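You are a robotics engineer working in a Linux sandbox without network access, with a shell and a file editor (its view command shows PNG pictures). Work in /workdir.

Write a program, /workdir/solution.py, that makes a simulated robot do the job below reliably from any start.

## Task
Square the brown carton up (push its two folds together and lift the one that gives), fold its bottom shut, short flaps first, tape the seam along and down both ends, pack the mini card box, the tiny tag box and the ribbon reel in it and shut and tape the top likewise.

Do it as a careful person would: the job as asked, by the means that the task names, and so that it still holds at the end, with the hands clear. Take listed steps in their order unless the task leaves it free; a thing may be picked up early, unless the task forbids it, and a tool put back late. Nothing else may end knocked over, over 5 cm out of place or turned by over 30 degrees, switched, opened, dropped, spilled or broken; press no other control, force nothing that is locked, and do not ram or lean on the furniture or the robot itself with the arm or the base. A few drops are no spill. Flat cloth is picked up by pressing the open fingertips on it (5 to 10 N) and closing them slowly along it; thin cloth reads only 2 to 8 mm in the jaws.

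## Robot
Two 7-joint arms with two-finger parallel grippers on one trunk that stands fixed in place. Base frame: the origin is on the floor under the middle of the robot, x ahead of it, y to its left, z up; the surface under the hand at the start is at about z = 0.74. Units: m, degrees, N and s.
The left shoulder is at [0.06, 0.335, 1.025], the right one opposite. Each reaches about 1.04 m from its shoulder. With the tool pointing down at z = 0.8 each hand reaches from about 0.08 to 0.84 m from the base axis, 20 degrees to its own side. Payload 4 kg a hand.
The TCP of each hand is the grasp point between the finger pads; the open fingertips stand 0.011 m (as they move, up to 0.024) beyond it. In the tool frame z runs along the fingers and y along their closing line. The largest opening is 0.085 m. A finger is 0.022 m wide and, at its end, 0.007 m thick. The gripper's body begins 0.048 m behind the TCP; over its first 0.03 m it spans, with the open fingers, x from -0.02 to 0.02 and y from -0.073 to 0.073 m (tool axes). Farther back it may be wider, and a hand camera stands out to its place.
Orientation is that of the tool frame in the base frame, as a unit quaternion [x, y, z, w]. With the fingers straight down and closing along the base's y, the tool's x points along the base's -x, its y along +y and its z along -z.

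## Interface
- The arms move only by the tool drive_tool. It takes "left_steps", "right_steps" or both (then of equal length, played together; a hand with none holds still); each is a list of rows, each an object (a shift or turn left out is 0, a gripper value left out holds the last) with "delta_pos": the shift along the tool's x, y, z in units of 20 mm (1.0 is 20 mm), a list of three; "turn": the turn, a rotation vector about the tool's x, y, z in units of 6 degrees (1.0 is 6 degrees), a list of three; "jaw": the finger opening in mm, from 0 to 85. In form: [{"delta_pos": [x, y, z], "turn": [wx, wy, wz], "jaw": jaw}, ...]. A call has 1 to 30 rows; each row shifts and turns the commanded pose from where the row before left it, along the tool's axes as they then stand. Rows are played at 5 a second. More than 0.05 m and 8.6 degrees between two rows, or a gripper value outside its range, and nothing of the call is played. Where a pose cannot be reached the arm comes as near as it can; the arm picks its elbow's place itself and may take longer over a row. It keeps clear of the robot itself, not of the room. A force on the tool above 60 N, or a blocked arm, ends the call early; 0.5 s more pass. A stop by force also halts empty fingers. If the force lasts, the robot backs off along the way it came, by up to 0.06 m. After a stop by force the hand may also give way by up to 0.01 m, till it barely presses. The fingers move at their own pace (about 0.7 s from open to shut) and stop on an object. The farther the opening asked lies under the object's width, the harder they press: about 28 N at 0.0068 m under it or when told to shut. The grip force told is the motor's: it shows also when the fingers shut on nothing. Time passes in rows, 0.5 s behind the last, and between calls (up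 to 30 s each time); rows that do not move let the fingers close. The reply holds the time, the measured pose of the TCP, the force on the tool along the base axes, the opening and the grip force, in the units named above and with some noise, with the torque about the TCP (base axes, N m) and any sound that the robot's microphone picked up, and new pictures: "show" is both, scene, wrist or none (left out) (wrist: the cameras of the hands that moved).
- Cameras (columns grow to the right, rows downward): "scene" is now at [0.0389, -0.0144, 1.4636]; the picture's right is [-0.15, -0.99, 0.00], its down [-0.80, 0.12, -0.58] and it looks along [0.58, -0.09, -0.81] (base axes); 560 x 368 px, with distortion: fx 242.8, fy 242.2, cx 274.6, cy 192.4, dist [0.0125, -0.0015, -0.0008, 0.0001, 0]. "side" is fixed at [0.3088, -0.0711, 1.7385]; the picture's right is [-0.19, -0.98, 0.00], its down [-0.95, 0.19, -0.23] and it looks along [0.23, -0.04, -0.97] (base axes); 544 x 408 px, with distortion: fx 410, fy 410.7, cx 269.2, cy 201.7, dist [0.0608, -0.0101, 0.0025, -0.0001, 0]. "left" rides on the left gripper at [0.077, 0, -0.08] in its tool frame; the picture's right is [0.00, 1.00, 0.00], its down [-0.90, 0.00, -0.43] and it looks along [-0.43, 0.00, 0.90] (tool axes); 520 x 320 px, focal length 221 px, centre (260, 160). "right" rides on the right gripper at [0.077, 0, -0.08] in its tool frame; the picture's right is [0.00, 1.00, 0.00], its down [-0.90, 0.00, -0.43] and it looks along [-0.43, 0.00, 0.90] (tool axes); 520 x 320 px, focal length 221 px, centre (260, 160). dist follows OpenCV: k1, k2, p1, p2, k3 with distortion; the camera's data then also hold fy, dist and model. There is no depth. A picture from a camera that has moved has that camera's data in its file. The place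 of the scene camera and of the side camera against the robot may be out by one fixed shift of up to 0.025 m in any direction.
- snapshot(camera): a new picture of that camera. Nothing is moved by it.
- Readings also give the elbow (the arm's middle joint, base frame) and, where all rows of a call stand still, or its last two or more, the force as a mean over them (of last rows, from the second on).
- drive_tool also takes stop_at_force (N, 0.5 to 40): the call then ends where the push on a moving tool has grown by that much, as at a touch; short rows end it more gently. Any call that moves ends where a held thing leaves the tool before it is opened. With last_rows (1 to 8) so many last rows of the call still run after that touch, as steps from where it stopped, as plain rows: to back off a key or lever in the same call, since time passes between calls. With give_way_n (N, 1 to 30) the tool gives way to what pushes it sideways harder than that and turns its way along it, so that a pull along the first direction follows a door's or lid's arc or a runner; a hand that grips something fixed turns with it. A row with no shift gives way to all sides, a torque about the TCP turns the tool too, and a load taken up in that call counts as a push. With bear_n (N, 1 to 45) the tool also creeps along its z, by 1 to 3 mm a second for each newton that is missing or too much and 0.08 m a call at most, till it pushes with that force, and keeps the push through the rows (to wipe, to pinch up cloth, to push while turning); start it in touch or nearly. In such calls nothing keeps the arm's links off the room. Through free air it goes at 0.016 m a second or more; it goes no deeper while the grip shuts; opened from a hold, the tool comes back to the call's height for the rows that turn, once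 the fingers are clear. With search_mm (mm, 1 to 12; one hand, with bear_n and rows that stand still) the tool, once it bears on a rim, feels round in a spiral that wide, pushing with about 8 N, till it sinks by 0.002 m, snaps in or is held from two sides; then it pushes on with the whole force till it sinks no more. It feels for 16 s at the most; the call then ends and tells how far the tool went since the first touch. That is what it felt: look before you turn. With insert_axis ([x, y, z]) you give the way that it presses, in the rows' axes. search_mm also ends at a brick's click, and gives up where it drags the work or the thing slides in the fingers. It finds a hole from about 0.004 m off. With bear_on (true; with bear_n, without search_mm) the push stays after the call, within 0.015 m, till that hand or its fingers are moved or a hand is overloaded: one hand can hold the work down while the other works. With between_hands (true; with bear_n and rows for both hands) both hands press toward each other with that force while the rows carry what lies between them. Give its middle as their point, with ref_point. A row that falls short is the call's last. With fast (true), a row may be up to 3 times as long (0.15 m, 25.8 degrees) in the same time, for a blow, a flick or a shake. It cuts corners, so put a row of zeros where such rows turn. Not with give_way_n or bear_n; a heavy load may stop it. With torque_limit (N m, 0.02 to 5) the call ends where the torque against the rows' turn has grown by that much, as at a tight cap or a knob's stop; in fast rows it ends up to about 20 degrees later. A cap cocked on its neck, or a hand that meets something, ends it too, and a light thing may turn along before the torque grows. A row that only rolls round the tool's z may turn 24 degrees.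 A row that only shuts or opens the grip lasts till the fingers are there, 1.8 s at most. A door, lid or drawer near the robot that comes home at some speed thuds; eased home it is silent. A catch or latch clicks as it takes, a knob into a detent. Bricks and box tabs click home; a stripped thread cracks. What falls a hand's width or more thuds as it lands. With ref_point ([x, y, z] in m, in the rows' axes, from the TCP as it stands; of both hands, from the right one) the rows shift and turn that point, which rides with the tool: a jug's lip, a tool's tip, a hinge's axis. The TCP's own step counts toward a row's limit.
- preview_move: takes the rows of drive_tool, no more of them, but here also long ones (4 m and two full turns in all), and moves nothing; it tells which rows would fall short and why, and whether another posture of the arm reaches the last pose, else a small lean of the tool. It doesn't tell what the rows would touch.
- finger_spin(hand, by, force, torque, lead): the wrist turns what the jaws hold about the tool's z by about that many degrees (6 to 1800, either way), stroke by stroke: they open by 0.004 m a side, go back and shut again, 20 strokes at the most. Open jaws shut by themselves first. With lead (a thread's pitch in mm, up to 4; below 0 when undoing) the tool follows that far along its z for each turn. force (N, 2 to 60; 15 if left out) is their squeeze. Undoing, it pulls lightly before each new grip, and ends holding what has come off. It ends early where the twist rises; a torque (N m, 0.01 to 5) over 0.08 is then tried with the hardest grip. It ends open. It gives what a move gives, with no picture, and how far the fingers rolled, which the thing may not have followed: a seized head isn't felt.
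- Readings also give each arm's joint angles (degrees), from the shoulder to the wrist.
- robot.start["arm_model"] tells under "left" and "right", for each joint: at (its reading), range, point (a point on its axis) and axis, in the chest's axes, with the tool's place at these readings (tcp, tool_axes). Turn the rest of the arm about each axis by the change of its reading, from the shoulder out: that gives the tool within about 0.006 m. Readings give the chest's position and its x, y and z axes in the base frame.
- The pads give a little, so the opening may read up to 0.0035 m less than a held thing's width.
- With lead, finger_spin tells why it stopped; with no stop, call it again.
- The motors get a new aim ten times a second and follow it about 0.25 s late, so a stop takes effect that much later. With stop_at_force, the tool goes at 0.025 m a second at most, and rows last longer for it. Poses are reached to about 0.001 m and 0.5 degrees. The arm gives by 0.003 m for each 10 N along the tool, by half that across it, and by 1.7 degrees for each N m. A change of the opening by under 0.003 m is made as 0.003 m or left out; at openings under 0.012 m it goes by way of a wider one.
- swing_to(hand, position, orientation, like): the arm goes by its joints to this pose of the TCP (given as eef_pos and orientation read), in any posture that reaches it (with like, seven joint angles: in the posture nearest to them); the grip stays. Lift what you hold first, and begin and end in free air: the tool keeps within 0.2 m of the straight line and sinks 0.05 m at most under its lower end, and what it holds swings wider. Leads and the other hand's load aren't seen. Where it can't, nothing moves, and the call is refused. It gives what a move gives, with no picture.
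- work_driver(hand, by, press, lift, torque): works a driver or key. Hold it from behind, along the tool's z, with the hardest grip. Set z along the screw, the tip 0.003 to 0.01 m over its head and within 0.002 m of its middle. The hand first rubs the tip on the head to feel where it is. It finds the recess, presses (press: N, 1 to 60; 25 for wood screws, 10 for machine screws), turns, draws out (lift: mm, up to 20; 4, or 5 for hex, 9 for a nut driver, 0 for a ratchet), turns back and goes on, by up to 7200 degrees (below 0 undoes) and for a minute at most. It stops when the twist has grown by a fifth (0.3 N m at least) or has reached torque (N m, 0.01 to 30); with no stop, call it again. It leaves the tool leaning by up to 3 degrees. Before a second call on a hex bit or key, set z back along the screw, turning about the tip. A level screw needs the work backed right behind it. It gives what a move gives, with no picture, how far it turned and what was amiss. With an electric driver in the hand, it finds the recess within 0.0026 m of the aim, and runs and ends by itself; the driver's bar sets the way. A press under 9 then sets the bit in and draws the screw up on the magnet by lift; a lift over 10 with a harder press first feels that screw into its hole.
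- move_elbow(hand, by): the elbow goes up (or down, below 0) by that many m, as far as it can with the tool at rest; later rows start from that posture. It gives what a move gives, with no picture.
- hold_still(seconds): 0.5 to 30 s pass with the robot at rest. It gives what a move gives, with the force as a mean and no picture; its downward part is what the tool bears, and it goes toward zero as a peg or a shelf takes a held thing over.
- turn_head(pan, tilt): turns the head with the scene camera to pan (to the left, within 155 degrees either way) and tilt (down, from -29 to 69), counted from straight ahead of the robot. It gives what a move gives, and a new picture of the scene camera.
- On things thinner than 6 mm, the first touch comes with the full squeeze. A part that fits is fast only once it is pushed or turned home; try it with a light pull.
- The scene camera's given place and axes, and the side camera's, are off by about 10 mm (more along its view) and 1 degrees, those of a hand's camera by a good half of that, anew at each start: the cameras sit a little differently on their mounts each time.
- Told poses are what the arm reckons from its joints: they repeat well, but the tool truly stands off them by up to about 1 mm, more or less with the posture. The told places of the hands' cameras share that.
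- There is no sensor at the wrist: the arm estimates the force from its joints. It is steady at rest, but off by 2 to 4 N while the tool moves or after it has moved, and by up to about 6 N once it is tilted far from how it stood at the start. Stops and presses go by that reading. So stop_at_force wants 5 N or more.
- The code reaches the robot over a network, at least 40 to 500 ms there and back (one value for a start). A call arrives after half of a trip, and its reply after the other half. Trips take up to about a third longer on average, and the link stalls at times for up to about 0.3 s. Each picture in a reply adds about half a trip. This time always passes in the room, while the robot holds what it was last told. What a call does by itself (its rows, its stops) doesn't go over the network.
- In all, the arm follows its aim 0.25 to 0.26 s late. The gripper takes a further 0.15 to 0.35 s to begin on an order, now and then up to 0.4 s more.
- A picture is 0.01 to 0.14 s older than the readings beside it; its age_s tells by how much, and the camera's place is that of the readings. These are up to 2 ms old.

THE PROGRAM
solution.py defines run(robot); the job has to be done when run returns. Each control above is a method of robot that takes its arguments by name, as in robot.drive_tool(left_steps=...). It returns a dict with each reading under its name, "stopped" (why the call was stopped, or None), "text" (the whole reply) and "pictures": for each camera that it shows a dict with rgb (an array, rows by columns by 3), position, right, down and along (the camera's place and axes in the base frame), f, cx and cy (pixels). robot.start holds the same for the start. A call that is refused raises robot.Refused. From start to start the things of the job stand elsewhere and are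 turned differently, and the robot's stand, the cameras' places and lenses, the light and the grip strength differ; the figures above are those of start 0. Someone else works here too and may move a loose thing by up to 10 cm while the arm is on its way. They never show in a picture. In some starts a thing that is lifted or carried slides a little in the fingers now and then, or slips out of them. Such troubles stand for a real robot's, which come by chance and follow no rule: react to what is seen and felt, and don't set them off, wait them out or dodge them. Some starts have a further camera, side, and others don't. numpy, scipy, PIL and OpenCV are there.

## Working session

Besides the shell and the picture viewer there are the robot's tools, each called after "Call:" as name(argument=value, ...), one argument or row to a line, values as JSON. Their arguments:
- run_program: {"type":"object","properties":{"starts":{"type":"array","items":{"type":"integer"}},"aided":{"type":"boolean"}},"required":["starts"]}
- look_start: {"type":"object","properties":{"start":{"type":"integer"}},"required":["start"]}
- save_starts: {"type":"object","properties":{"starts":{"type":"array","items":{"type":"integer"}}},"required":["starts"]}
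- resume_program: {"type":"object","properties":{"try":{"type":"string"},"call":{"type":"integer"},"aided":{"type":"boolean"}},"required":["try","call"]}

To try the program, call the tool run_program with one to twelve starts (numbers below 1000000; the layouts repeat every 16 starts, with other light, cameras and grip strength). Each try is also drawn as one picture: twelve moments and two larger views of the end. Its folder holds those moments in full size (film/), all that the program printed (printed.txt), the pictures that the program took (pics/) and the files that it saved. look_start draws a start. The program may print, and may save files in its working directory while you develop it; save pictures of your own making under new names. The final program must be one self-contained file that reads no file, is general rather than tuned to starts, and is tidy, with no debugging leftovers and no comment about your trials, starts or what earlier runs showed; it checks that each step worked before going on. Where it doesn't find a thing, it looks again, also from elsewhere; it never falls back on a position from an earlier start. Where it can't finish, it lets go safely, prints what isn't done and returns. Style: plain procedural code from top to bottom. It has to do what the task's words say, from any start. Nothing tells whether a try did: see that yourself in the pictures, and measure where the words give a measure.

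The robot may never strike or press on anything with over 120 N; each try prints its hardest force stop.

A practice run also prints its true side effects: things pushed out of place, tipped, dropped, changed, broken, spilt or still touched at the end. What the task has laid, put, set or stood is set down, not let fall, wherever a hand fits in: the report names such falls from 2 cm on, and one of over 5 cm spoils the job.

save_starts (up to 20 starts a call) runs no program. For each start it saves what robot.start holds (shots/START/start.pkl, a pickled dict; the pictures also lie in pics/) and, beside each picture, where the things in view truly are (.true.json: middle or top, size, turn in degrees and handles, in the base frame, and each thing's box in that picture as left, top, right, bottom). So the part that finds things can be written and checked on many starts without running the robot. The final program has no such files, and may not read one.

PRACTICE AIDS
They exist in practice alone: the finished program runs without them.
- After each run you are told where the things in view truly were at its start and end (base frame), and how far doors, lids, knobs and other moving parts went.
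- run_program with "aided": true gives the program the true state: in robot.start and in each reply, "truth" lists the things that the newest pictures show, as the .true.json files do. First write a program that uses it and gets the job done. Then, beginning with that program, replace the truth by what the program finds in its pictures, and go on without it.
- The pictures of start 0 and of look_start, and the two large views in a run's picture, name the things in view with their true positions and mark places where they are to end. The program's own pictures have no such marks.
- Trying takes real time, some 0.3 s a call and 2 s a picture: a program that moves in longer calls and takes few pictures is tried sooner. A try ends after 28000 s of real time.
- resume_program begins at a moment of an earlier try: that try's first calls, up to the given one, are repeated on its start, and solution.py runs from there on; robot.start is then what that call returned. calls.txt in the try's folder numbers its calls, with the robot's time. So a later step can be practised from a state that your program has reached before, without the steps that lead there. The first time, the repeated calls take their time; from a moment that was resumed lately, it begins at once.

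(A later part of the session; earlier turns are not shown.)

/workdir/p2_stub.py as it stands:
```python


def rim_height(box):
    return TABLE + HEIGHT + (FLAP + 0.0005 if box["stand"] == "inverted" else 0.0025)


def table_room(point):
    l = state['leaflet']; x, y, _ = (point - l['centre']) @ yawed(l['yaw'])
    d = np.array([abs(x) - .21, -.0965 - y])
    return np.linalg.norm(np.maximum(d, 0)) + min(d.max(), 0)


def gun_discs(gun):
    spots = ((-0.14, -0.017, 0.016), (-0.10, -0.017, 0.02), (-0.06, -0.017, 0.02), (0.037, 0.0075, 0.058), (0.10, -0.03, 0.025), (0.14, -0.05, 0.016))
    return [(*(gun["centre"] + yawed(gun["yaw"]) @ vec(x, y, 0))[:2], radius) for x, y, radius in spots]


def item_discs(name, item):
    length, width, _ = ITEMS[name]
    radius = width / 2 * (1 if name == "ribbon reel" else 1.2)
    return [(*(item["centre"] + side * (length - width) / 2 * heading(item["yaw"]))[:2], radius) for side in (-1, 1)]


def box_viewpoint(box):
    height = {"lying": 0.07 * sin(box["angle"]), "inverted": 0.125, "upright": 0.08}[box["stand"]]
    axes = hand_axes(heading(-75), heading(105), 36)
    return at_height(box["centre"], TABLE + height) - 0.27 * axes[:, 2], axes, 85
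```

```bash
cd /workdir; ls runs; cat devarm.py devstage.py st.py dry.py mock.py
```

```text
002_start0
003_start0
004_start0
005_start0
006_start0
007_start0
008_start0
009_start0
010_start0
011_start0
012_start0
013_start0
014_start0
015_start0
016_start0
017_start0
018_start0
019_start0
020_start0
021_start0
022_start0
023_start0
024_start0
025_start0
026_start0
027_start0
028_start0
029_start0
029_start10
029_start12
030_start0
030_start10
030_start12
031_start0
032_start0
033_start0
034_start0
035_start0
036_start0
037_start101
037_start102
037_start103
037_start104
037_start105
037_start110
037_start113
037_start115
038_start101
038_start102
038_start103
038_start104
038_start105
038_start110
038_start115
039_start101
040_start101
040_start103
040_start106
041_start106
042_start103
042_start106
043_start101
043_start103
043_start106
044_start101
045_start101
046_start101
047_start101

ARM0 = {'arm_model': {'left': {'at': [2.69, 26.9, -25.93, 77.91, 11.68, 77.81, 151.36], 'range': [[-175.0, 175.0], [-126.0, 126.0], [-175.0, 175.0], [2.0, 145.0], [-175.0, 175.0], [-117.0, 117.0], [-175.0, 175.0]], 'point': [[0.06, 0.33, -0.1284], [0.0603, 0.3354, 0.0], [0.1556, 0.3373, 0.1876], [0.248, 0.3272, 0.3765], [0.424, 0.224, 0.3338], [0.5148, 0.1742, 0.3114], [0.5148, 0.174, 0.144]], 'axis': [[0.0, 0.0, -1.0], [0.0469, 0.9989, 0.0], [0.4519, -0.0212, 0.8918], [0.4317, 0.88, -0.1978], [0.858, -0.4684, -0.211], [0.4792, 0.8777, 0.0001], [0.0002, 0.0, -1.0]], 'slides': [False, False, False, False, False, False, False], 'tcp': [0.5148, 0.174, 0.0019], 'tool_axes': [[-1.0, -0.0001, -0.0002], [-0.0001, 1.0, 0.0], [0.0002, 0.0, -1.0]]}, 'right': {'at': [-26.63, 42.41, -61.88, 78.33, 37.09, 80.62, 145.52], 'range': [[-175.0, 175.0], [-126.0, 126.0], [-175.0, 175.0], [2.0, 145.0],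 [-175.0, 175.0], [-117.0, 117.0], [-175.0, 175.0]], 'point': [[0.06, -0.33, -0.1284], [0.0576, -0.3348, 0.0], [0.1816, -0.4041, 0.1553], [0.306, -0.4632, 0.3145], [0.4733, -0.3423, 0.2845], [0.5594, -0.283, 0.2673], [0.5595, -0.2829, 0.0999]], 'axis': [[0.0, 0.0, 1.0], [0.4483, 0.8939, 0.0], [-0.6029, 0.3023, -0.7383], [-0.3707, 0.7133, 0.5948], [-0.8138, -0.5581, 0.162], [-0.5656, 0.8247, -0.0004], [-0.001, -0.0002, 1.0]], 'slides': [False, False, False, False, False, False, False], 'tcp': [0.5596, -0.2828, -0.0422], 'tool_axes': [[-1.0, 0.0006, -0.001], [0.0006, 1.0, 0.0002], [0.001, 0.0002, -1.0]]}}, 'chest position': [0.0001, -0.0001, 1.0247]}

def _run(robot):
    state.update(robot=robot, readings=dict(robot.start), calls=CALL0)
    load_arms(robot.start if 'arm_model' in robot.start else ARM0)
    state["aim"] = {hand: measured(hand) for hand in HANDS}
    shoot('scene', 'right', 'left')
    state['leaflet'] = true_thing('carton leaflet') if 'carton leaflet' in TRUTH else {'centre': vec(.88, -.15, 0), 'yaw': -90}
    dev_discs()
    stage()
CALL0 = 298
_wait = wait
def wait(s):
    if s >= 20:
        _wait(s); shoot('scene', 'left'); print('>> hold', true_flaps(), reading('left', 'force').round(), reading('right', 'force').round())
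    else: _wait(s)
_move = move
def move(hand, *way, **kw):
    if hand == 'right' and kw.get('step') == .004 and holds_gun() and abs(way[0][0][2] - aimed(hand)[0][2]) > .04:
        a = aimed(hand)
        for i in range(1, 9):
            _move(hand, between(a, way[0], i / 8), **kw)
    return _move(hand, *way, **kw)
def stage():
    global pick_up, DEEP, FAR; DEEP = 146
    box = true_box({'stand': 'upright', 'yaw': 204, 'flaps': (0, 0, -25, -25)})
    state['place'] = vec(.497, -.203, 0), 204
    real = pick_up; pick_up = lambda n: None
    pack('tiny tag box', box, 1); pick_up = real
    make_room(box); box = find_box(box)
    box = find_box(pack('ribbon reel', box, 0)); print('>>', things_line())
    for FAR in (131, 134, 137, 141):
        box = find_box({**fold_short_flaps(box), 'flaps': (75, 75, -22, -26)})
        try: box = find_box(fold_long_flaps(box)); break
        except Trouble as e: print('>>', FAR, e); box = find_box(box)
    else: return
    take_gun(); box = lay_tape(find_box(box)); put_gun_back(); park('right')
    rim, along, across = box_frame(true_box(box))
    for end in (1, -1):
        axes = hand_axes(end * along, end * along, 22)
        try: reach('left', [(rim + end * .14 * along + .02 * UP - .02 * axes[:, 2] + .04 * UP, axes, 85)]); dump('tab', shoot('left'))
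        except Trouble as e: print('>>', e)
# dry run of solution.py against a kinematic mock with the start's pictures and truth: catches plain errors
import sys, os, pickle, json, numpy as np
src=open('mock.py').read(); pre=src[:src.index('def thing(n)')].replace("exec(open('p1_move.py').read()); exec(open('p2_stub.py').read()); exec(open('p3_job.py').read());","os.chdir('tmp'); exec(open('../solution.py').read()); os.chdir('..');")
exec(pre); INFO=[]; sys.argv=sys.argv[:1]
st=pickle.load(open('shots/0/start.pkl','rb')); st['truth']=list(layout(0).values())
Robot.snapshot=lambda s,camera:{'pictures':st['pictures'],'truth':st['truth'],'text':'','stopped':None}
Robot.turn_head=lambda s,**k:{**s.reply(),'pictures':st['pictures']}
os.chdir('tmp'); run(Robot(st)); os.system('tail -5 log.txt | cut -c1-200')
import sys, pickle, json, numpy as np
from multiprocessing import Pool
exec(open('p1_move.py').read()); exec(open('p2_stub.py').read()); exec(open('p3_job.py').read()); exec(open('clr.py').read())
def layout(s):
    th={}
    for c in ['scene','side','left','right']:
        try: j=json.load(open(f'shots/{s}/pics/000_{c}.true.json'))
        except Exception as e: continue
        for t in j['things']: th[t['name']]=t
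    return th
def where():
    f=sys._getframe(); names=[]
    while f:
        if f.f_code.co_filename=='<string>' and f.f_code.co_name not in('go','move','move_both','swing','run'): names.append(f.f_code.co_name)
        f=f.f_back
    return '.'.join(n for n in names[::-1] if n!='shut_and_tape')
class Robot:
    class Refused(Exception): pass
    def __init__(s,start):
        s.start=start; s.q={h:vec(*start[h+'_joint angles']) for h in HANDS}; s.gap={h:85 for h in HANDS}; s.t=0; s.low={}; s.near={}; s.swings=[]
        s.p={h:(vec(*start[h+'_eef_pos']),Rotation.from_quat(start[h+'_orientation']).as_matrix()) for h in HANDS}
    def reply(s):
        r={'stopped':None,'text':'','time':s.t}
        for h in HANDS: r.update({h+'_eef_pos':s.p[h][0],h+'_orientation':Rotation.from_matrix(s.p[h][1]).as_quat(),h+'_joint angles':s.q[h],h+'_finger_gap':s.gap[h]/1000,h+'_force':[0,0,0],h+'_ft_torque':[0,0,0]})
        return r
    def drive_tool(s,**kw):
        for i in range(30):
          for h in HANDS:
            for r in kw.get(h+'_steps',[])[i:i+1]:
                p,R=s.p[h]; s.p[h]=(p+R@vec(*r['delta_pos'])*.02,R@Rotation.from_rotvec(np.radians(vec(*r['turn'])*6)).as_matrix())
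                if 'jaw' in r: s.gap[h]=r['jaw'] if r['jaw'] else 22
                q=inverse(h,s.p[h],s.q[h]); a=state['arms'][h]; k=where()+':'+h[0]
                if q is None:
                    s.low[k]=(-1,0); len(sys.argv)>1 and INFO.append("\n"+str((k,round(s.t),s.p[h][0].round(2),s.p[h][1][:,2].round(2),s.q[h].round()))); f=postures(h,s.p[h]); q=f[0] if f else s.q[h]
                else:
                    m=np.minimum(q-a['low'],a['high']-q); s.low[k]=min(s.low.get(k,(99,0)),(int(m.min()),int(m.argmin())+1))
                if np.abs(q-s.q[h]).max()>20 and 'reach' not in k: s.low[k+'~']=min(s.low.get(k+'~',(0,0)),(-int(np.abs(q-s.q[h]).max()),int(np.abs(q-s.q[h]).argmax())+1))
                s.q[h]=q
                if i%3==0 and (h=='right' or 'right_steps' not in kw): s.near[k[:-2]]=min(s.near.get(k[:-2],(9,)),arm_gap(s.q['left'],s.q['right']))
        s.t+=.2*max(len(kw.get(h+'_steps',[])) for h in HANDS)+.8
        return s.reply()
    def swing_to(s,hand,position,orientation,like):
        for f in (.2,.4,.6,.8,1):
            q=dict(s.q); q[hand]=q[hand]+(vec(*like)-q[hand])*f; k=where()+'.swing'; s.near[k]=min(s.near.get(k,(9,)),arm_gap(q['left'],q['right']))
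        s.t+=np.abs(vec(*like)-s.q[hand]).max()/50; s.ns=getattr(s,'ns',0)+1
        s.q[hand]=vec(*like); s.p[hand]=(vec(*position),Rotation.from_quat(orientation).as_matrix()); s.t+=1; k=where().replace('.reach','')+':'+hand[0]; s.swings+=[k]*(s.swings[-1:]!=[k]); return s.reply()
    def hold_still(s,seconds): s.t+=seconds; return s.reply()
def thing(n): t=T[n]; return {'centre':at_height(t['centre'],0),'yaw':t['yaw']}
def survey():
    for h in HANDS: park(h)
    c=thing('brown carton'); flat={'stand':'lying','centre':c['centre']+.0675*heading(c['yaw']),'yaw':c['yaw'],'angle':2}
    state['discs']={n:item_discs(n,thing(n)) for n in ITEMS}; state['discs']['gun']=gun_discs(thing('red tape gun'))
    l=thing('carton leaflet') if 'carton leaflet' in T else {'centre':vec(.88,-.15,0),'yaw':-90}
    state['leaflet']=l
    INFO.append('sq %s->%s'%(np.r_[flat['centre'][:2],flat['yaw']].round(2),np.r_[squaring_place(flat)[0][:2],squaring_place(flat)[1]].round(2))); INFO.append('B %s %s'%(working_place()[0][:2].round(2),working_place()[1]))
    for h,az in (('left',(-120,0,120)),('right',(-120,0,120))):
        for a in az: reach(h,[viewpoint(h,at_height(flat['centre'],TABLE),.29,a)])
        park(h)
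    return flat
def find_box(box,stay=False):
    if not stay:
        if state['robot'].gap['right']!=22 or aimed('right')[0][2]<1.11: park('right')
        reach('left',[box_viewpoint(box)])
    return box
def find_gun():
    g=thing('red tape gun'); reach('right',[viewpoint('right',at_height(g['centre'],TABLE+.03),.2)]); return g
def find_item(n,stay=False):
    i=thing(n)
    if not stay: reach('left',[viewpoint('left',at_height(i['centre'],TABLE+.03),.15)])
    return i
import os; TAU=float(os.environ.get('TAU',34))
def gun_in_hand(): return {'droop':TAU,'tcp':vec(-.053-.021*sin(TAU),-.017,-.023+.021*cos(TAU))-GUN_ROLLER,'tool':pitched(-TAU)@yawed(180)@DOWN}
def push_at(*a): return 6
_print=print
def print(*a,**k):
    if not str(a[0]).startswith('>>'): _print(*a,**k)
def look_at_tape(box): pass
def look_at_far_end(box): pass
np.set_printoptions(suppress=True)
def check_held(n): pass
def one(s):
    global T,INFO; T=layout(s); INFO=[]; state.clear()
    r=Robot(pickle.load(open(f'shots/{s}/start.pkl','rb')))
    try: run(r)
    except Trouble as e:
        import traceback; INFO.append('TROUBLE %s in %s'%(e,[f.name for f in traceback.extract_tb(e.__traceback__)][2:]))
    return '%d t=%.0f %s\n     low: %s%s'%(s,r.t,' '.join(INFO),' '.join('%s=%d(q%d)'%(k,*v) for k,v in r.low.items() if v[0]<8)+'\n     near: '+' '.join('%s=%d(%s/%s)'%(k,v[0]*1000,*v[1:]) for k,v in r.near.items() if v[0]<.05),'\n     swings: '+' '.join(r.swings) if len(sys.argv)>1 else ' | %d swings'%r.ns)
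if __name__=='__main__':
    for l in Pool(2).imap(one,[int(a) for a in sys.argv[1:]] or (0,2,6,7,8,10,12)): print(l,flush=True)
```

```bash
cd /workdir; for r in $(ls runs); do if [ -f runs/$r/dump.pkl ]; then echo -n "$r: "; python3 dv.py $r | tr ' ' '\n' | sed 's/.*://; s/#.*//' | sort | uniq -c | tr '\n' ' ' | tr -s ' '; echo; fi; done; cat shots/0/pics/000_scene.true.json | head -c 4000; ls shots/0 shots/0/pics; cat shots/0/pics/000_scene.json
```

```text
029_start0:  4 box 6 calib 1 survey 
029_start10:  3 box 6 calib 1 survey 
029_start12:  3 box 6 calib 1 survey 
030_start0:  4 box 6 calib 1 survey 
030_start10:  5 box 6 calib 1 survey 
030_start12:  5 box 6 calib 1 survey 
031_start0:  1 
032_start0:  1 box 
033_start0:  12 box 1 far 1 gun 4 held 3 item 
034_start0:  2 box 1 far 3 held 
035_start0:  2 box 28 held 
036_start0:  11 box 1 far 2 held 10 item 
037_start101:  1 
037_start102:  1 
037_start103:  1 
037_start104:  1 
037_start105:  1 
037_start110:  1 
037_start113:  1 
037_start115:  1 
038_start101:  1 box 6 calib 1 end 1 gun 3 held 3 item 1 start 1 survey 
038_start102:  1 box 6 calib 1 end 1 gun 3 held 3 item 1 start 1 survey 
038_start103:  1 box 6 calib 1 end 1 gun 1 held 3 item 1 start 1 survey 
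038_start104:  1 box 6 calib 1 end 1 gun 2 held 3 item 1 start 1 survey 
038_start105:  1 box 6 calib 1 gun 3 item 1 start 1 survey 
038_start110:  1 box 6 calib 1 end 1 gun 1 held 3 item 1 start 1 survey 
038_start115:  1 box 6 calib 1 end 1 gun 1 held 3 item 1 start 1 survey 
039_start101:  19 held 
040_start101:  9 box 6 calib 1 gun 2 held 1 survey 
040_start103:  8 box 6 calib 1 gun 2 held 1 survey 
040_start106:  10 box 6 calib 1 far 1 gun 3 held 1 survey 
041_start106:  1 a0 1 a10 1 a20 1 a30 1 a5 1 above 1 k0 1 k11 
042_start103:  5 held 
042_start106:  5 held 
043_start101:  22 box 6 calib 1 far 1 gun 2 held 6 item 1 survey 
043_start103:  6 box 6 calib 1 gun 1 survey 
043_start106:  20 box 6 calib 1 far 1 gun 2 held 6 item 1 survey 
044_start101:  1 
045_start101:  9 box 1 end 1 far 1 gun 2 held 2 hold 2 item 
046_start101:  16 box 1 far 1 gun 1 held 2 item 
047_start101:  12 box 1 far 1 gun 2 held 2 item 1 tab 
{"time_s": 0.0, "things": [{"name": "brown carton", "centre": [0.481, -0.077, 0.742], "size": [0.19, 0.091, 0.004], "yaw": -83.0, "tilt": 0, "foot_top_z": [0.74, 0.743]}, {"name": "mini card box", "centre": [0.633, 0.079, 0.756], "size": [0.09, 0.055, 0.032], "yaw": 9.0, "tilt": 0, "foot_top_z": [0.74, 0.772], "box": [214, 173, 234, 200]}, {"name": "brown carton inside", "top": [0.442, -0.082, 0.811], "size": [0.178, 0.123], "yaw": -83.0}, {"name": "tiny tag box", "centre": [0.503, 0.1, 0.754], "size": [0.075, 0.05, 0.028], "yaw": 144.0, "tilt": 0, "foot_top_z": [0.74, 0.768], "box": [205, 204, 231, 230]}, {"name": "ribbon reel", "centre": [0.764, 0.078, 0.753], "size": [0.052, 0.052, 0.026], "yaw": -167.0, "tilt": 0, "foot_top_z": [0.74, 0.766], "box": [217, 154, 231, 168]}, {"name": "brown carton back top flap", "centre": [0.576, -0.202, 0.75], "handles":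 [[0.602, -0.199, 0.75]], "moves": "turns", "axis": [-0.12, 0.99, 0.0], "pivot": [0.542, -0.206, 0.75], "now": 0.0, "shut_open": [90.0, 0.0], "box": [275, 178, 329, 202]}, {"name": "brown carton back wall", "centre": [0.497, -0.211, 0.75], "moves": "turns", "axis": [-0.99, -0.12, 0.0], "pivot": [0.508, -0.306, 0.748], "now": 178.0, "shut_open": [90.0, 0.0], "box": [280, 192, 341, 225]}, {"name": "brown carton back bottom flap", "centre": [0.417, -0.221, 0.75], "handles": [[0.395, -0.254, 0.75]], "moves": "turns", "axis": [0.12, -0.99, 0.0], "pivot": [0.451, -0.217, 0.75], "now": 0.0, "shut_open": [90.0, 0.0], "box": [288, 212, 348, 244]}, {"name": "red tape gun", "centre": [0.538, -0.52, 0.769], "size": [0.307, 0.125, 0.058], "yaw": 5.0, "tilt": 0, "foot_top_z": [0.74, 0.798], "handles": [[0.447, -0.545, 0.769]], "box": [367, 148, 425, 221]}, {"name": "brown carton front top flap", "centre": [0.56, -0.068, 0.742], "handles": [[0.586, -0.065, 0.742]], "moves": "turns", "axis": [0.12, -0.99, 0.0], "pivot": [0.526, -0.072, 0.742], "now": 0.0, "shut_open": [90.0, 0.0], "box": [241, 189, 280, 204]}, {"name": "brown carton left top flap", "centre": [0.553, -0.041, 0.748], "handles": [[0.579, -0.038, 0.748]], "moves": "turns", "axis": [-0.12, 0.99, -0.03], "pivot": [0.519, -0.045, 0.748], "now": 0.0, "shut_open": [90.0, 0.0], "box": [239, 189, 279, 213]}, {"name": "brown carton left wall", "centre": [0.478, -0.05, 0.748], "moves": "turns", "axis": [-0.99, -0.12, 0.0], "pivot": [0.486, -0.117, 0.749], "now": 2.0, "shut_open": [90.0, 0.0], "box": [241, 204, 286, 235]}, {"name": "brown carton front bottom flap", "centre": [0.401, -0.087, 0.742], "handles": [[0.372, -0.059, 0.742]], "moves": "turns", "axis": [-0.12, 0.99, 0.0], "pivot": [0.436, -0.083, 0.742], "now": 0.0, "shut_open":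 [90.0, 0.0], "box": [252, 226, 309, 255]}, {"name": "carton leaflet", "centre": [0.878, -0.221, 0.873], "size": [0.42, 0.193, 0.265], "yaw": -81.0, "tilt": 0, "foot_top_z": [0.74, 1.005], "box": [234, 63, 345, 163]}, {"name": "brown carton left bottom flap", "centre": [0.402, -0.059, 0.748], "handles": [[0.379, -0.083, 0.749]], "moves": "turns", "axis": [0.12, -0.99, 0.03], "pivot": [0.436, -0.055, 0.748], "now": 0.0, "shut_open": [90.0, 0.0], "box": [247, 224, 292, 254]}]}shots/0:
pics
start.pkl

shots/0/pics:
000_left.json
000_left.png
000_left.true.json
000_right.json
000_right.png
000_right.true.json
000_scene.json
000_scene.png
000_scene.true.json
000_side.json
000_side.png
000_side.true.json
{"position": [0.0389, -0.0144, 1.4636], "right": [-0.15, -0.9887, 0.0], "down": [-0.8041, 0.122, -0.5818], "along": [0.5752, -0.0873, -0.8133], "f": 242.8, "cx": 274.6, "cy": 192.4, "fy": 242.2, "dist": [0.0125, -0.0015, -0.0008, 0.0001, 0], "model": "radial", "age_s": 0.024}
```

```bash
cd /workdir; python3 dv.py 043_start106; python3 dv.py 043_start106 3 0.9 7l 8l 9l 10l 11l 12l 13l 14l 16l 17l 21l 22l
```

```text
0:survey#6s 1:calib#8l 2:calib#10l 3:calib#12l 4:calib#17r 5:calib#21r 6:calib#25r 7:box#32sl 8:box#45sl 9:box#78sl 10:box#95sl 11:box#105sl 12:box#115sl 13:box#125sl 14:box#138sl 15:box#151sl 16:box#162sl 17:gun#164r 18:box#175sl 19:box#181sl 20:held#182r 21:far#193l 22:held#197r 23:box#217sl 24:box#237sl 25:box#249sl 26:item#251l 27:item#253l 28:box#260sl 29:box#272sl 30:item#274l 31:item#276l 32:box#283sl 33:box#293sl 34:item#295l 35:item#297l 36:box#304slTraceback (most recent call last):
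  File "/workdir/dv.py", line 19, in <module>
    a, _, crop = a.partition('@'); c = {'s': 'scene', 'l': 'left', 'r': 'right'}[a[-1]]; i = D[int(a[:-1])]['pics'][c]['rgb'].copy()
                                                                                             ~~~~~~~~~~~~~~~~~~~~~~^^^
KeyError: 'left'
```

View /workdir/tmp/v.png

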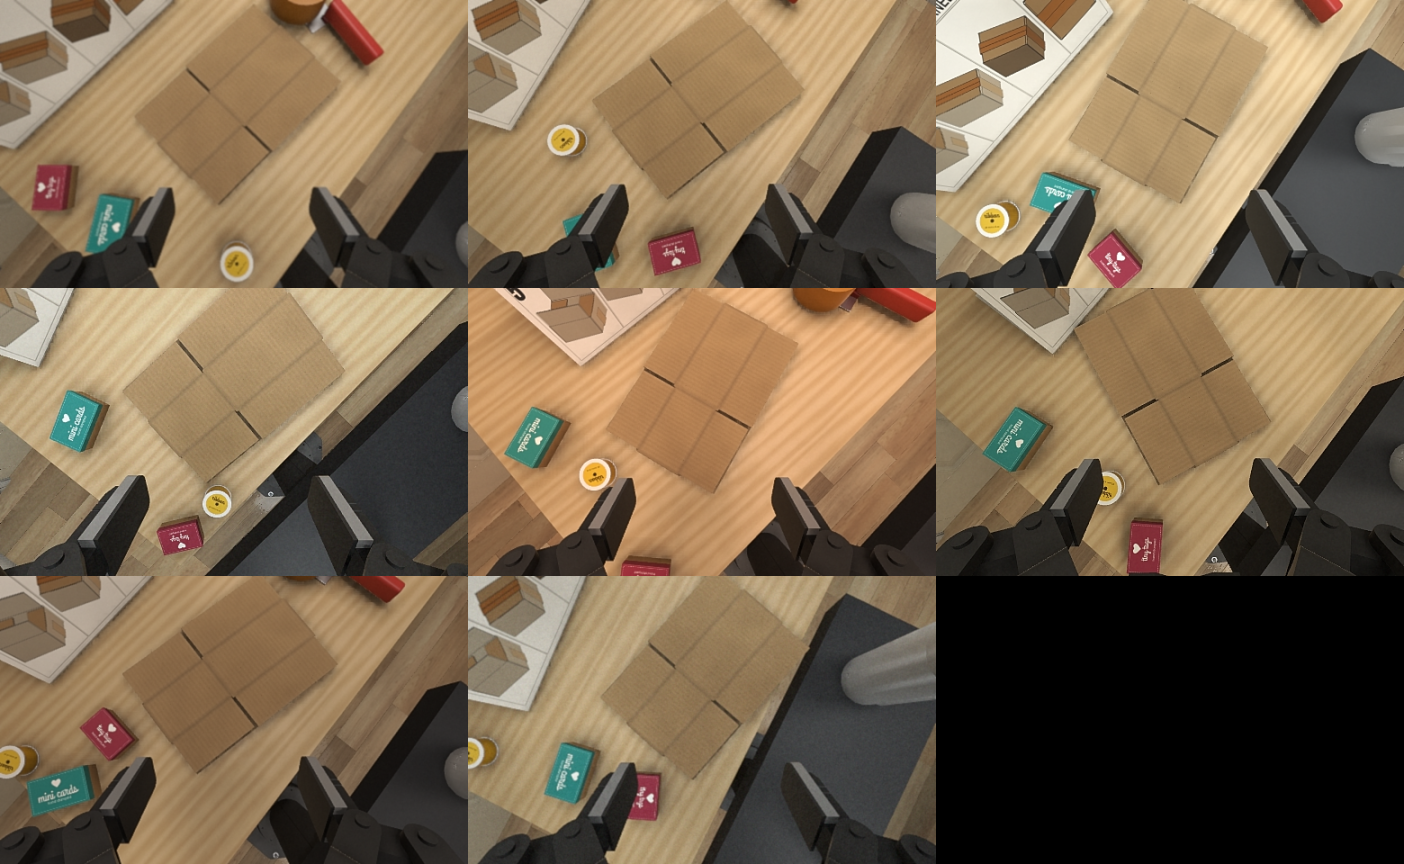

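```bash
cd /workdir; python3 dv.py 043_start106 3 0.9 9l 10l 11l 13l 15l 16l 19l 23l 24l 25l 29l 36l
```

```text
(no output)
```

View /workdir/tmp/v.png

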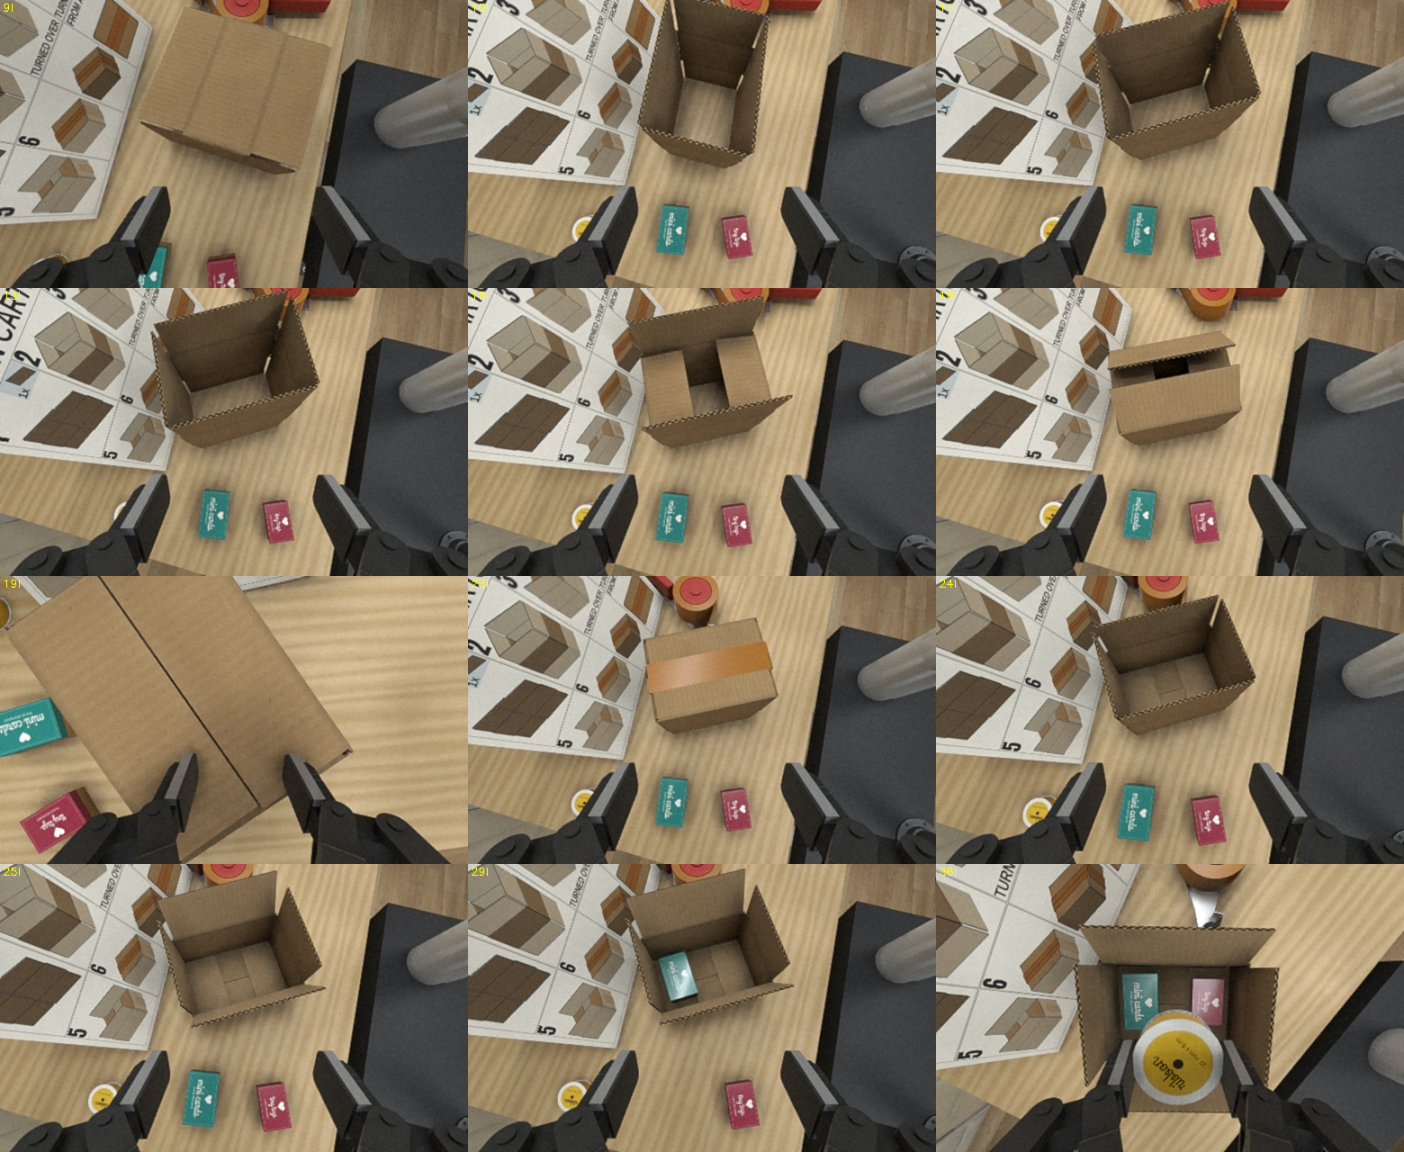

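```bash
cd /workdir; python3 dv.py 043_start106 3 1.5 0s@130,60,440,330 9s@130,60,440,330 10s@130,60,440,330 15s@130,60,440,330 16s@130,60,440,330 19s@130,60,440,330 23s@130,60,440,330 25s@130,60,440,330 29s@130,60,440,330
```

```text
(no output)
```

View /workdir/tmp/v.png

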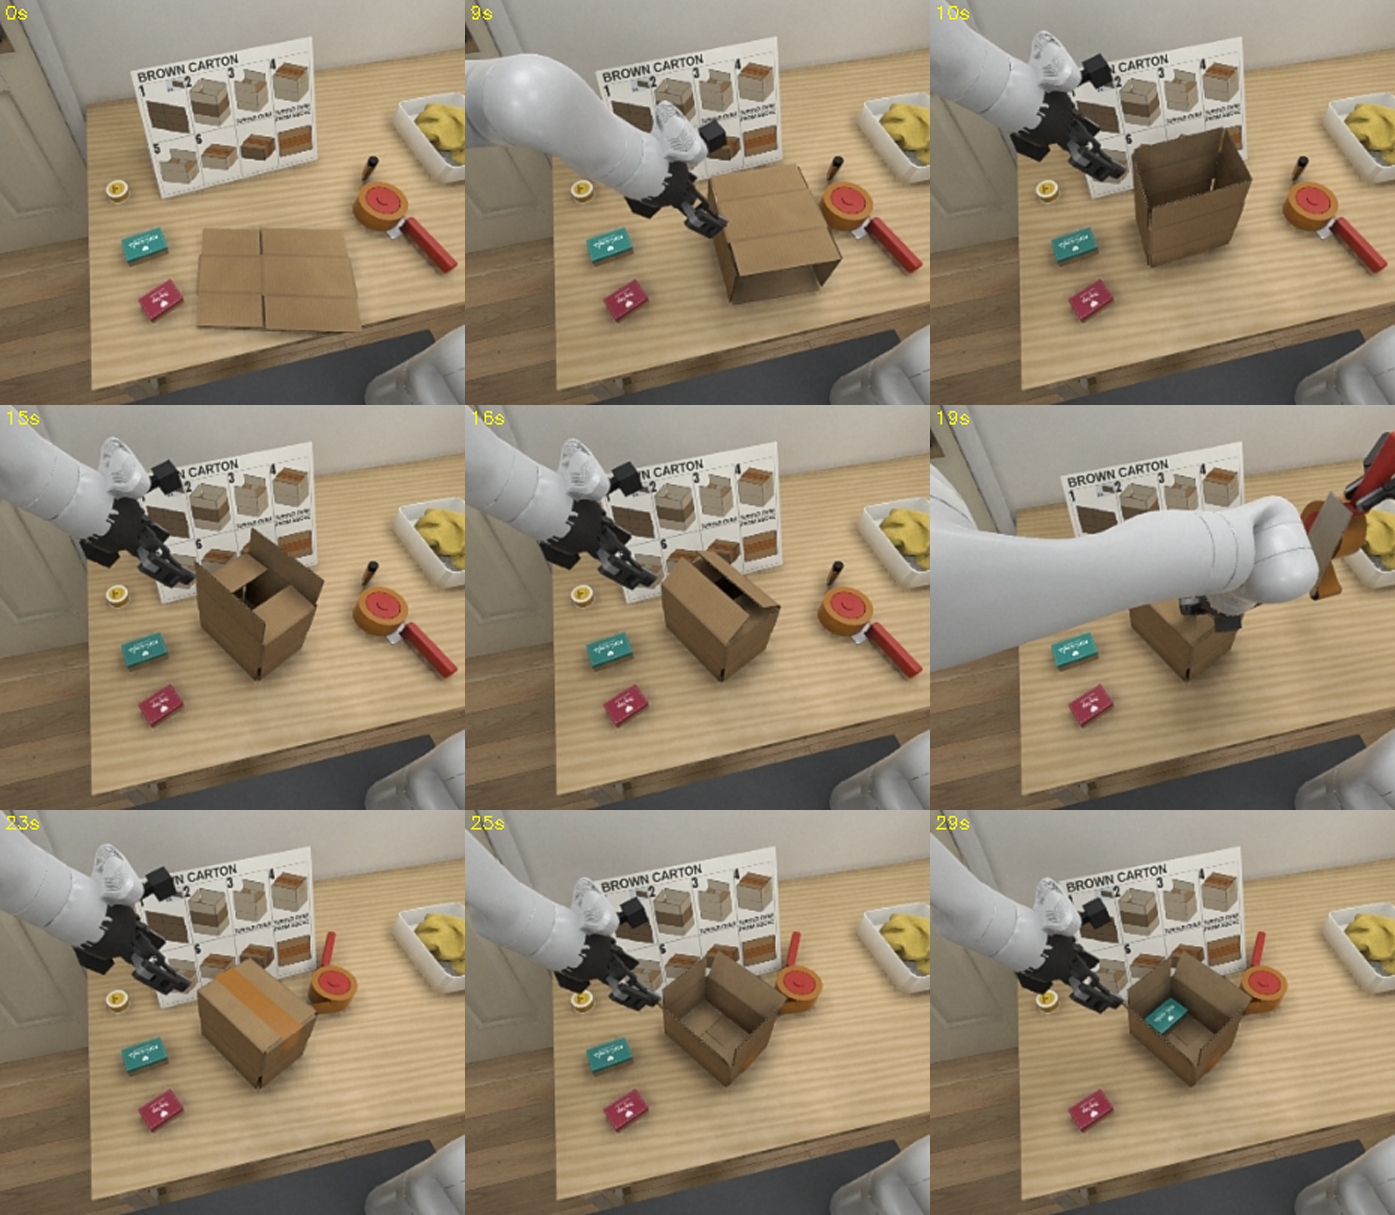

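```bash
cd /workdir; ls runs/043_start106; grep -n '>>\|put_gun' runs/043_start106/log.txt | sed -n 1,200p | cut -c1-210 | grep -n -i 'gun\|held\|STOP\|TEXT\|END\|ERROR' | head -50
```

```text
calls.txt
dump.pkl
film
film.png
log.txt
pics
printed.txt
solution.py
12:168:>> gun [0.402, -0.506, 0.769] 13.0
15:182:>> #182 held [-0.0627 -0.0174 -0.0038] rot [ 0.1 35.4  0.6] roller [ 0.389 -0.44   0.915]
17:187:>> TEXT heard: rip, rip, rip
21:195:>> TEXT heard: rip
22:199:>> TEXT heard: rip, rip
23:202:>> #197 held [-0.0622 -0.0171 -0.0037] rot [-0.8 34.6  0.4] roller [ 0.352 -0.241  0.911]
24:205:>> TEXT heard: rip
27:210:>> TEXT heard: rip, rip
28:213:>> TEXT heard: snap
29:217: #208 t618 .put_gun_back:775 r [ 0.388 -0.526  0.921] e [0 0 0] 0.2 F [-2 -2  1] T [ 0.3 -0.2 -0. ] g0.0 q [-70  29 -55 108  28  58  16]
30:218: #209 t623 .put_gun_back:776 r [ 0.355 -0.534  0.769] e [1 1 0] 0.2 F [-3 -1 -2] T [ 0.4 -0.3  0. ] g0.0 q [-61  41 -37 122  48  32   1]
31:219: #210 t625 put_gun_back.set_jaws:289 r [ 0.355 -0.534  0.77 ] e [1 1 0] 0.2 F [-3 -1 -1] T [ 0.3 -0.3  0. ] g49.6 q [-61  41 -37 122  48  32   1]
32:220: #211 t626 .put_gun_back:778 r [ 0.354 -0.534  0.888] e [0 0 1] 0.3 F [-3 -1  0] T [ 0.2 -0.3 -0.2] g49.6 q [-74  29 -54 115  31  50  16]
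47:306:>> STOPPED stopped in row 17 (left hand): the force on the tool changed by as much as was asked; the commanded pose now lies on the row's line, as far along as the tool got
48:308:>> ERROR Traceback (most recent call last):
49:319:>> END real 1443 s card [0.506, -0.165, 0.763] y123 t0 | tag [0.415, -0.222, 0.761] y122 t0 | reel [0.463, -0.191, 0.954] y-13 t0 | tape [0.572, -0.424, 0.769] y150 t0 bb=90 bt=-26 fb=90 ft=-22 lb=90 rb=90
```

```bash
cd /workdir; sed -n 205,222p runs/043_start106/log.txt | cut -c1-200; sed -n 300,319p runs/043_start106/log.txt | cut -c1-200; cat runs/043_start106/printed.txt | tail -5; grep -n 'def lay_tape' -A75 runs/043_start106/solution.py | tail -22
```

```text
>> TEXT heard: rip
>> press (-1, 0) 0.011 8.436148052532111
 #200 t596 .lay_tape:839 r [ 0.224 -0.298  1.037] e [-2 -1  0] 2.1 F [-6 -5 -5] T [-0.7  1.   0.2] g22.3 q [-103   38  -61  129  -23   78   15]
>> press (-1, 0) 0.00866326959177159 6.71590899198014
 #201 t599 .lay_tape:840 r [ 0.224 -0.298  0.982] e [-2 -1  1] 2.0 F [-10  -6  -4] T [-0.8  0.9  0.1] g22.3 q [-98  46 -54 132 -18  68  18]
>> TEXT heard: rip, rip
 #202 t601 .lay_tape:843 r [ 0.244 -0.287  1.003] e [-1  0  0] 1.2 F [-5 -4 -7] T [-0.3  0.6 -0.1] g22.3 q [-94  39 -57 130 -23  71   9]
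 #203 t603 .lay_tape:843 r [ 0.263 -0.277  1.021] e [-2 -1  1] 1.2 F [-11  -7  -2] T [-0.5  0.5 -0.3] g22.3 q [-88  33 -57 126 -26  75  -1]
>> TEXT heard: snap
 #204 t605 .lay_tape:846 r [ 0.23  -0.294  1.019] e [0 0 0] 0.2 F [ 0  0 -5] T [-0.1  0.1  0.2] g22.3 q [-95  32 -57 128 -23  78   3]
 #205 t609 .lay_tape:847 r [ 0.421 -0.441  1.12 ] e [ 1 -1 -1] 0.3 F [-3 -2 -4] T [-0.2 -0.2 -0.1] g22.3 q [-67  40 -44  72 -23 107 -63]
 #206 t611 .lay_tape:848 l [ 0.458 -0.057  1.023] e [ 0 -1  0] 0.2 F [0 0 1] T [-0.1  0.1  0.2] g0.0 q [ -4  21 -47 112 -18  13 -47]
 #208 t618 .put_gun_back:775 r [ 0.388 -0.526  0.921] e [0 0 0] 0.2 F [-2 -2  1] T [ 0.3 -0.2 -0. ] g0.0 q [-70  29 -55 108  28  58  16]
 #209 t623 .put_gun_back:776 r [ 0.355 -0.534  0.769] e [1 1 0] 0.2 F [-3 -1 -2] T [ 0.4 -0.3  0. ] g0.0 q [-61  41 -37 122  48  32   1]
 #210 t625 put_gun_back.set_jaws:289 r [ 0.355 -0.534  0.77 ] e [1 1 0] 0.2 F [-3 -1 -1] T [ 0.3 -0.3  0. ] g49.6 q [-61  41 -37 122  48  32   1]
 #211 t626 .put_gun_back:778 r [ 0.354 -0.534  0.888] e [0 0 1] 0.3 F [-3 -1  0] T [ 0.2 -0.3 -0.2] g49.6 q [-74  29 -54 115  31  50  16]
 #212 t628 find_box.park.reach:340 r [ 0.361 -0.6    1.09 ] e [1 0 0] 0.2 F [-1  0  0] T [0. 0. 0.] g49.6 q [-82  21 -59  83  18  86  24]
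 #213 t630 find_box.reach:343 l [ 0.458 -0.057  1.09 ] e [-1  0  0] 0.2 F [ 0 -2  0] T [0.3 0.1 0.1] g0.0 q [ -5  14 -46 104 -19  26 -49]
 #299 t833 pack.pick_up.set_jaws:289 l [0.625 0.105 0.766] e [ 1 -1 -1] 0.2 F [ 1  0 -1] T [-0.1  0.2  0.3] g51.2 q [17 50 -3 87 -5 30 25]
 #301 t836 pack.pick_up:913 l [0.624 0.105 0.816] e [ 0  0 -1] 0.2 F [ 1  0 -1] T [0.1 0.3 0.1] g51.2 q [17 45 -3 86 -5 36 24]
 #302 t840 pack.reach:340 l [ 0.46  -0.19   0.994] e [1 0 0] 0.2 F [ 0 -2 -2] T [0.1 0.1 0. ] g51.2 q [48 40 -7 59  3 67  4]
>> #304 t840 box upright [ 0.457 -0.185] z0.788 y212 a91.2 d [0. 0.] 0 bb=90 bt=-26 fb=90 ft=-22 lb=90 rb=90
 #305 t842 .pack:937 l [ 0.461 -0.19   0.925] e [1 0 1] 0.3 F [1 1 0] T [-0.1  0.2  0. ] g51.2 q [48 43 -7 67  4 56  4]
 #306 t847 .pack:938 l [ 0.46  -0.19   0.812] e [ 1 -1 36] 0.2 F [ 0 -1  1] T [0.2 0.2 0.3] g51.2 q [48 51 -6 74  5 41  3]
>> STOPPED stopped in row 17 (left hand): the force on the tool changed by as much as was asked; the commanded pose now lies on the row's line, as far along as the tool got
 #307 t850 .pack:941 l [ 0.46  -0.188  0.974] e [0 1 0] 0.2 F [ 1 -1 -1] T [0.1 0.3 0.1] g51.2 q [48 41 -7 62  4 63  4]
>> ERROR Traceback (most recent call last):
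  File "solution.py", line 1059, in run
    try: _run(robot)
         ~~~~^^^^^^^
  File "solution.py", line 983, in run
    box = find_box(pack(name, box, end))
                   ~~~~^^^^^^^^^^^^^^^^
  File "solution.py", line 942, in pack
    raise Trouble(f"the {name} met something on its way into the carton")
<run_path>.Trouble: the ribbon reel met something on its way into the carton

>> END real 1443 s card [0.506, -0.165, 0.763] y123 t0 | tag [0.415, -0.222, 0.761] y122 t0 | reel [0.463, -0.191, 0.954] y-13 t0 | tape [0.572, -0.424, 0.769] y150 t0 bb=90 bt=-26 fb=90 ft=-22 lb=90 
835-    move("right", gun_pose(wall + 0.004, 0.012, 0), gun_pose(wall + 0.012, 0.014, -20), gun_pose(wall + 0.016, 0.012, -57),
836-         step=0.008, turn=5)
837-    held = gun_in_hand()
838-    move("right", gun_pose(off_wall + 0.007, -0.004, -57), step=0.006)
839-    near = off_wall - press(off_wall, -0.004, -57, (-1, 0), 0.011, 6.5, 580)
840-    move("right", gun_pose(near, -0.06, -57), step=0.004)
841-    for tilt in (-48, -40, -33):
842-        blade = gun_axes(box["yaw"], tilt) @ (GUN_ROLLER - GUN_BLADE) @ heading(box["yaw"])
843-        move("right", gun_pose(near + 0.002 + max(0, blade - ROLLER_RADIUS), -0.06, tilt), step=0.006, turn=3)
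844-        if "snap" in state["readings"]["text"]:
845-            break
846-    move("right", gun_pose(0.145, -0.06, max(tilt, -40)), step=0.006)
847-    move("right", gun_pose(0.15, 0.05, -25), gun_rest(), step=0.025, turn=6)
848-    move("left", pin(0.03, 0), pin(0.10, 0.10))
849-    return box
850-
851-
852-# ---------------------------------------------------------------- packing
853-
854-def grasp_for(name, item):
855-    """The best grasp of a thing across its width, or None where the arm can't take it as it lies."""
856-    _, width, height = ITEMS[name]
```

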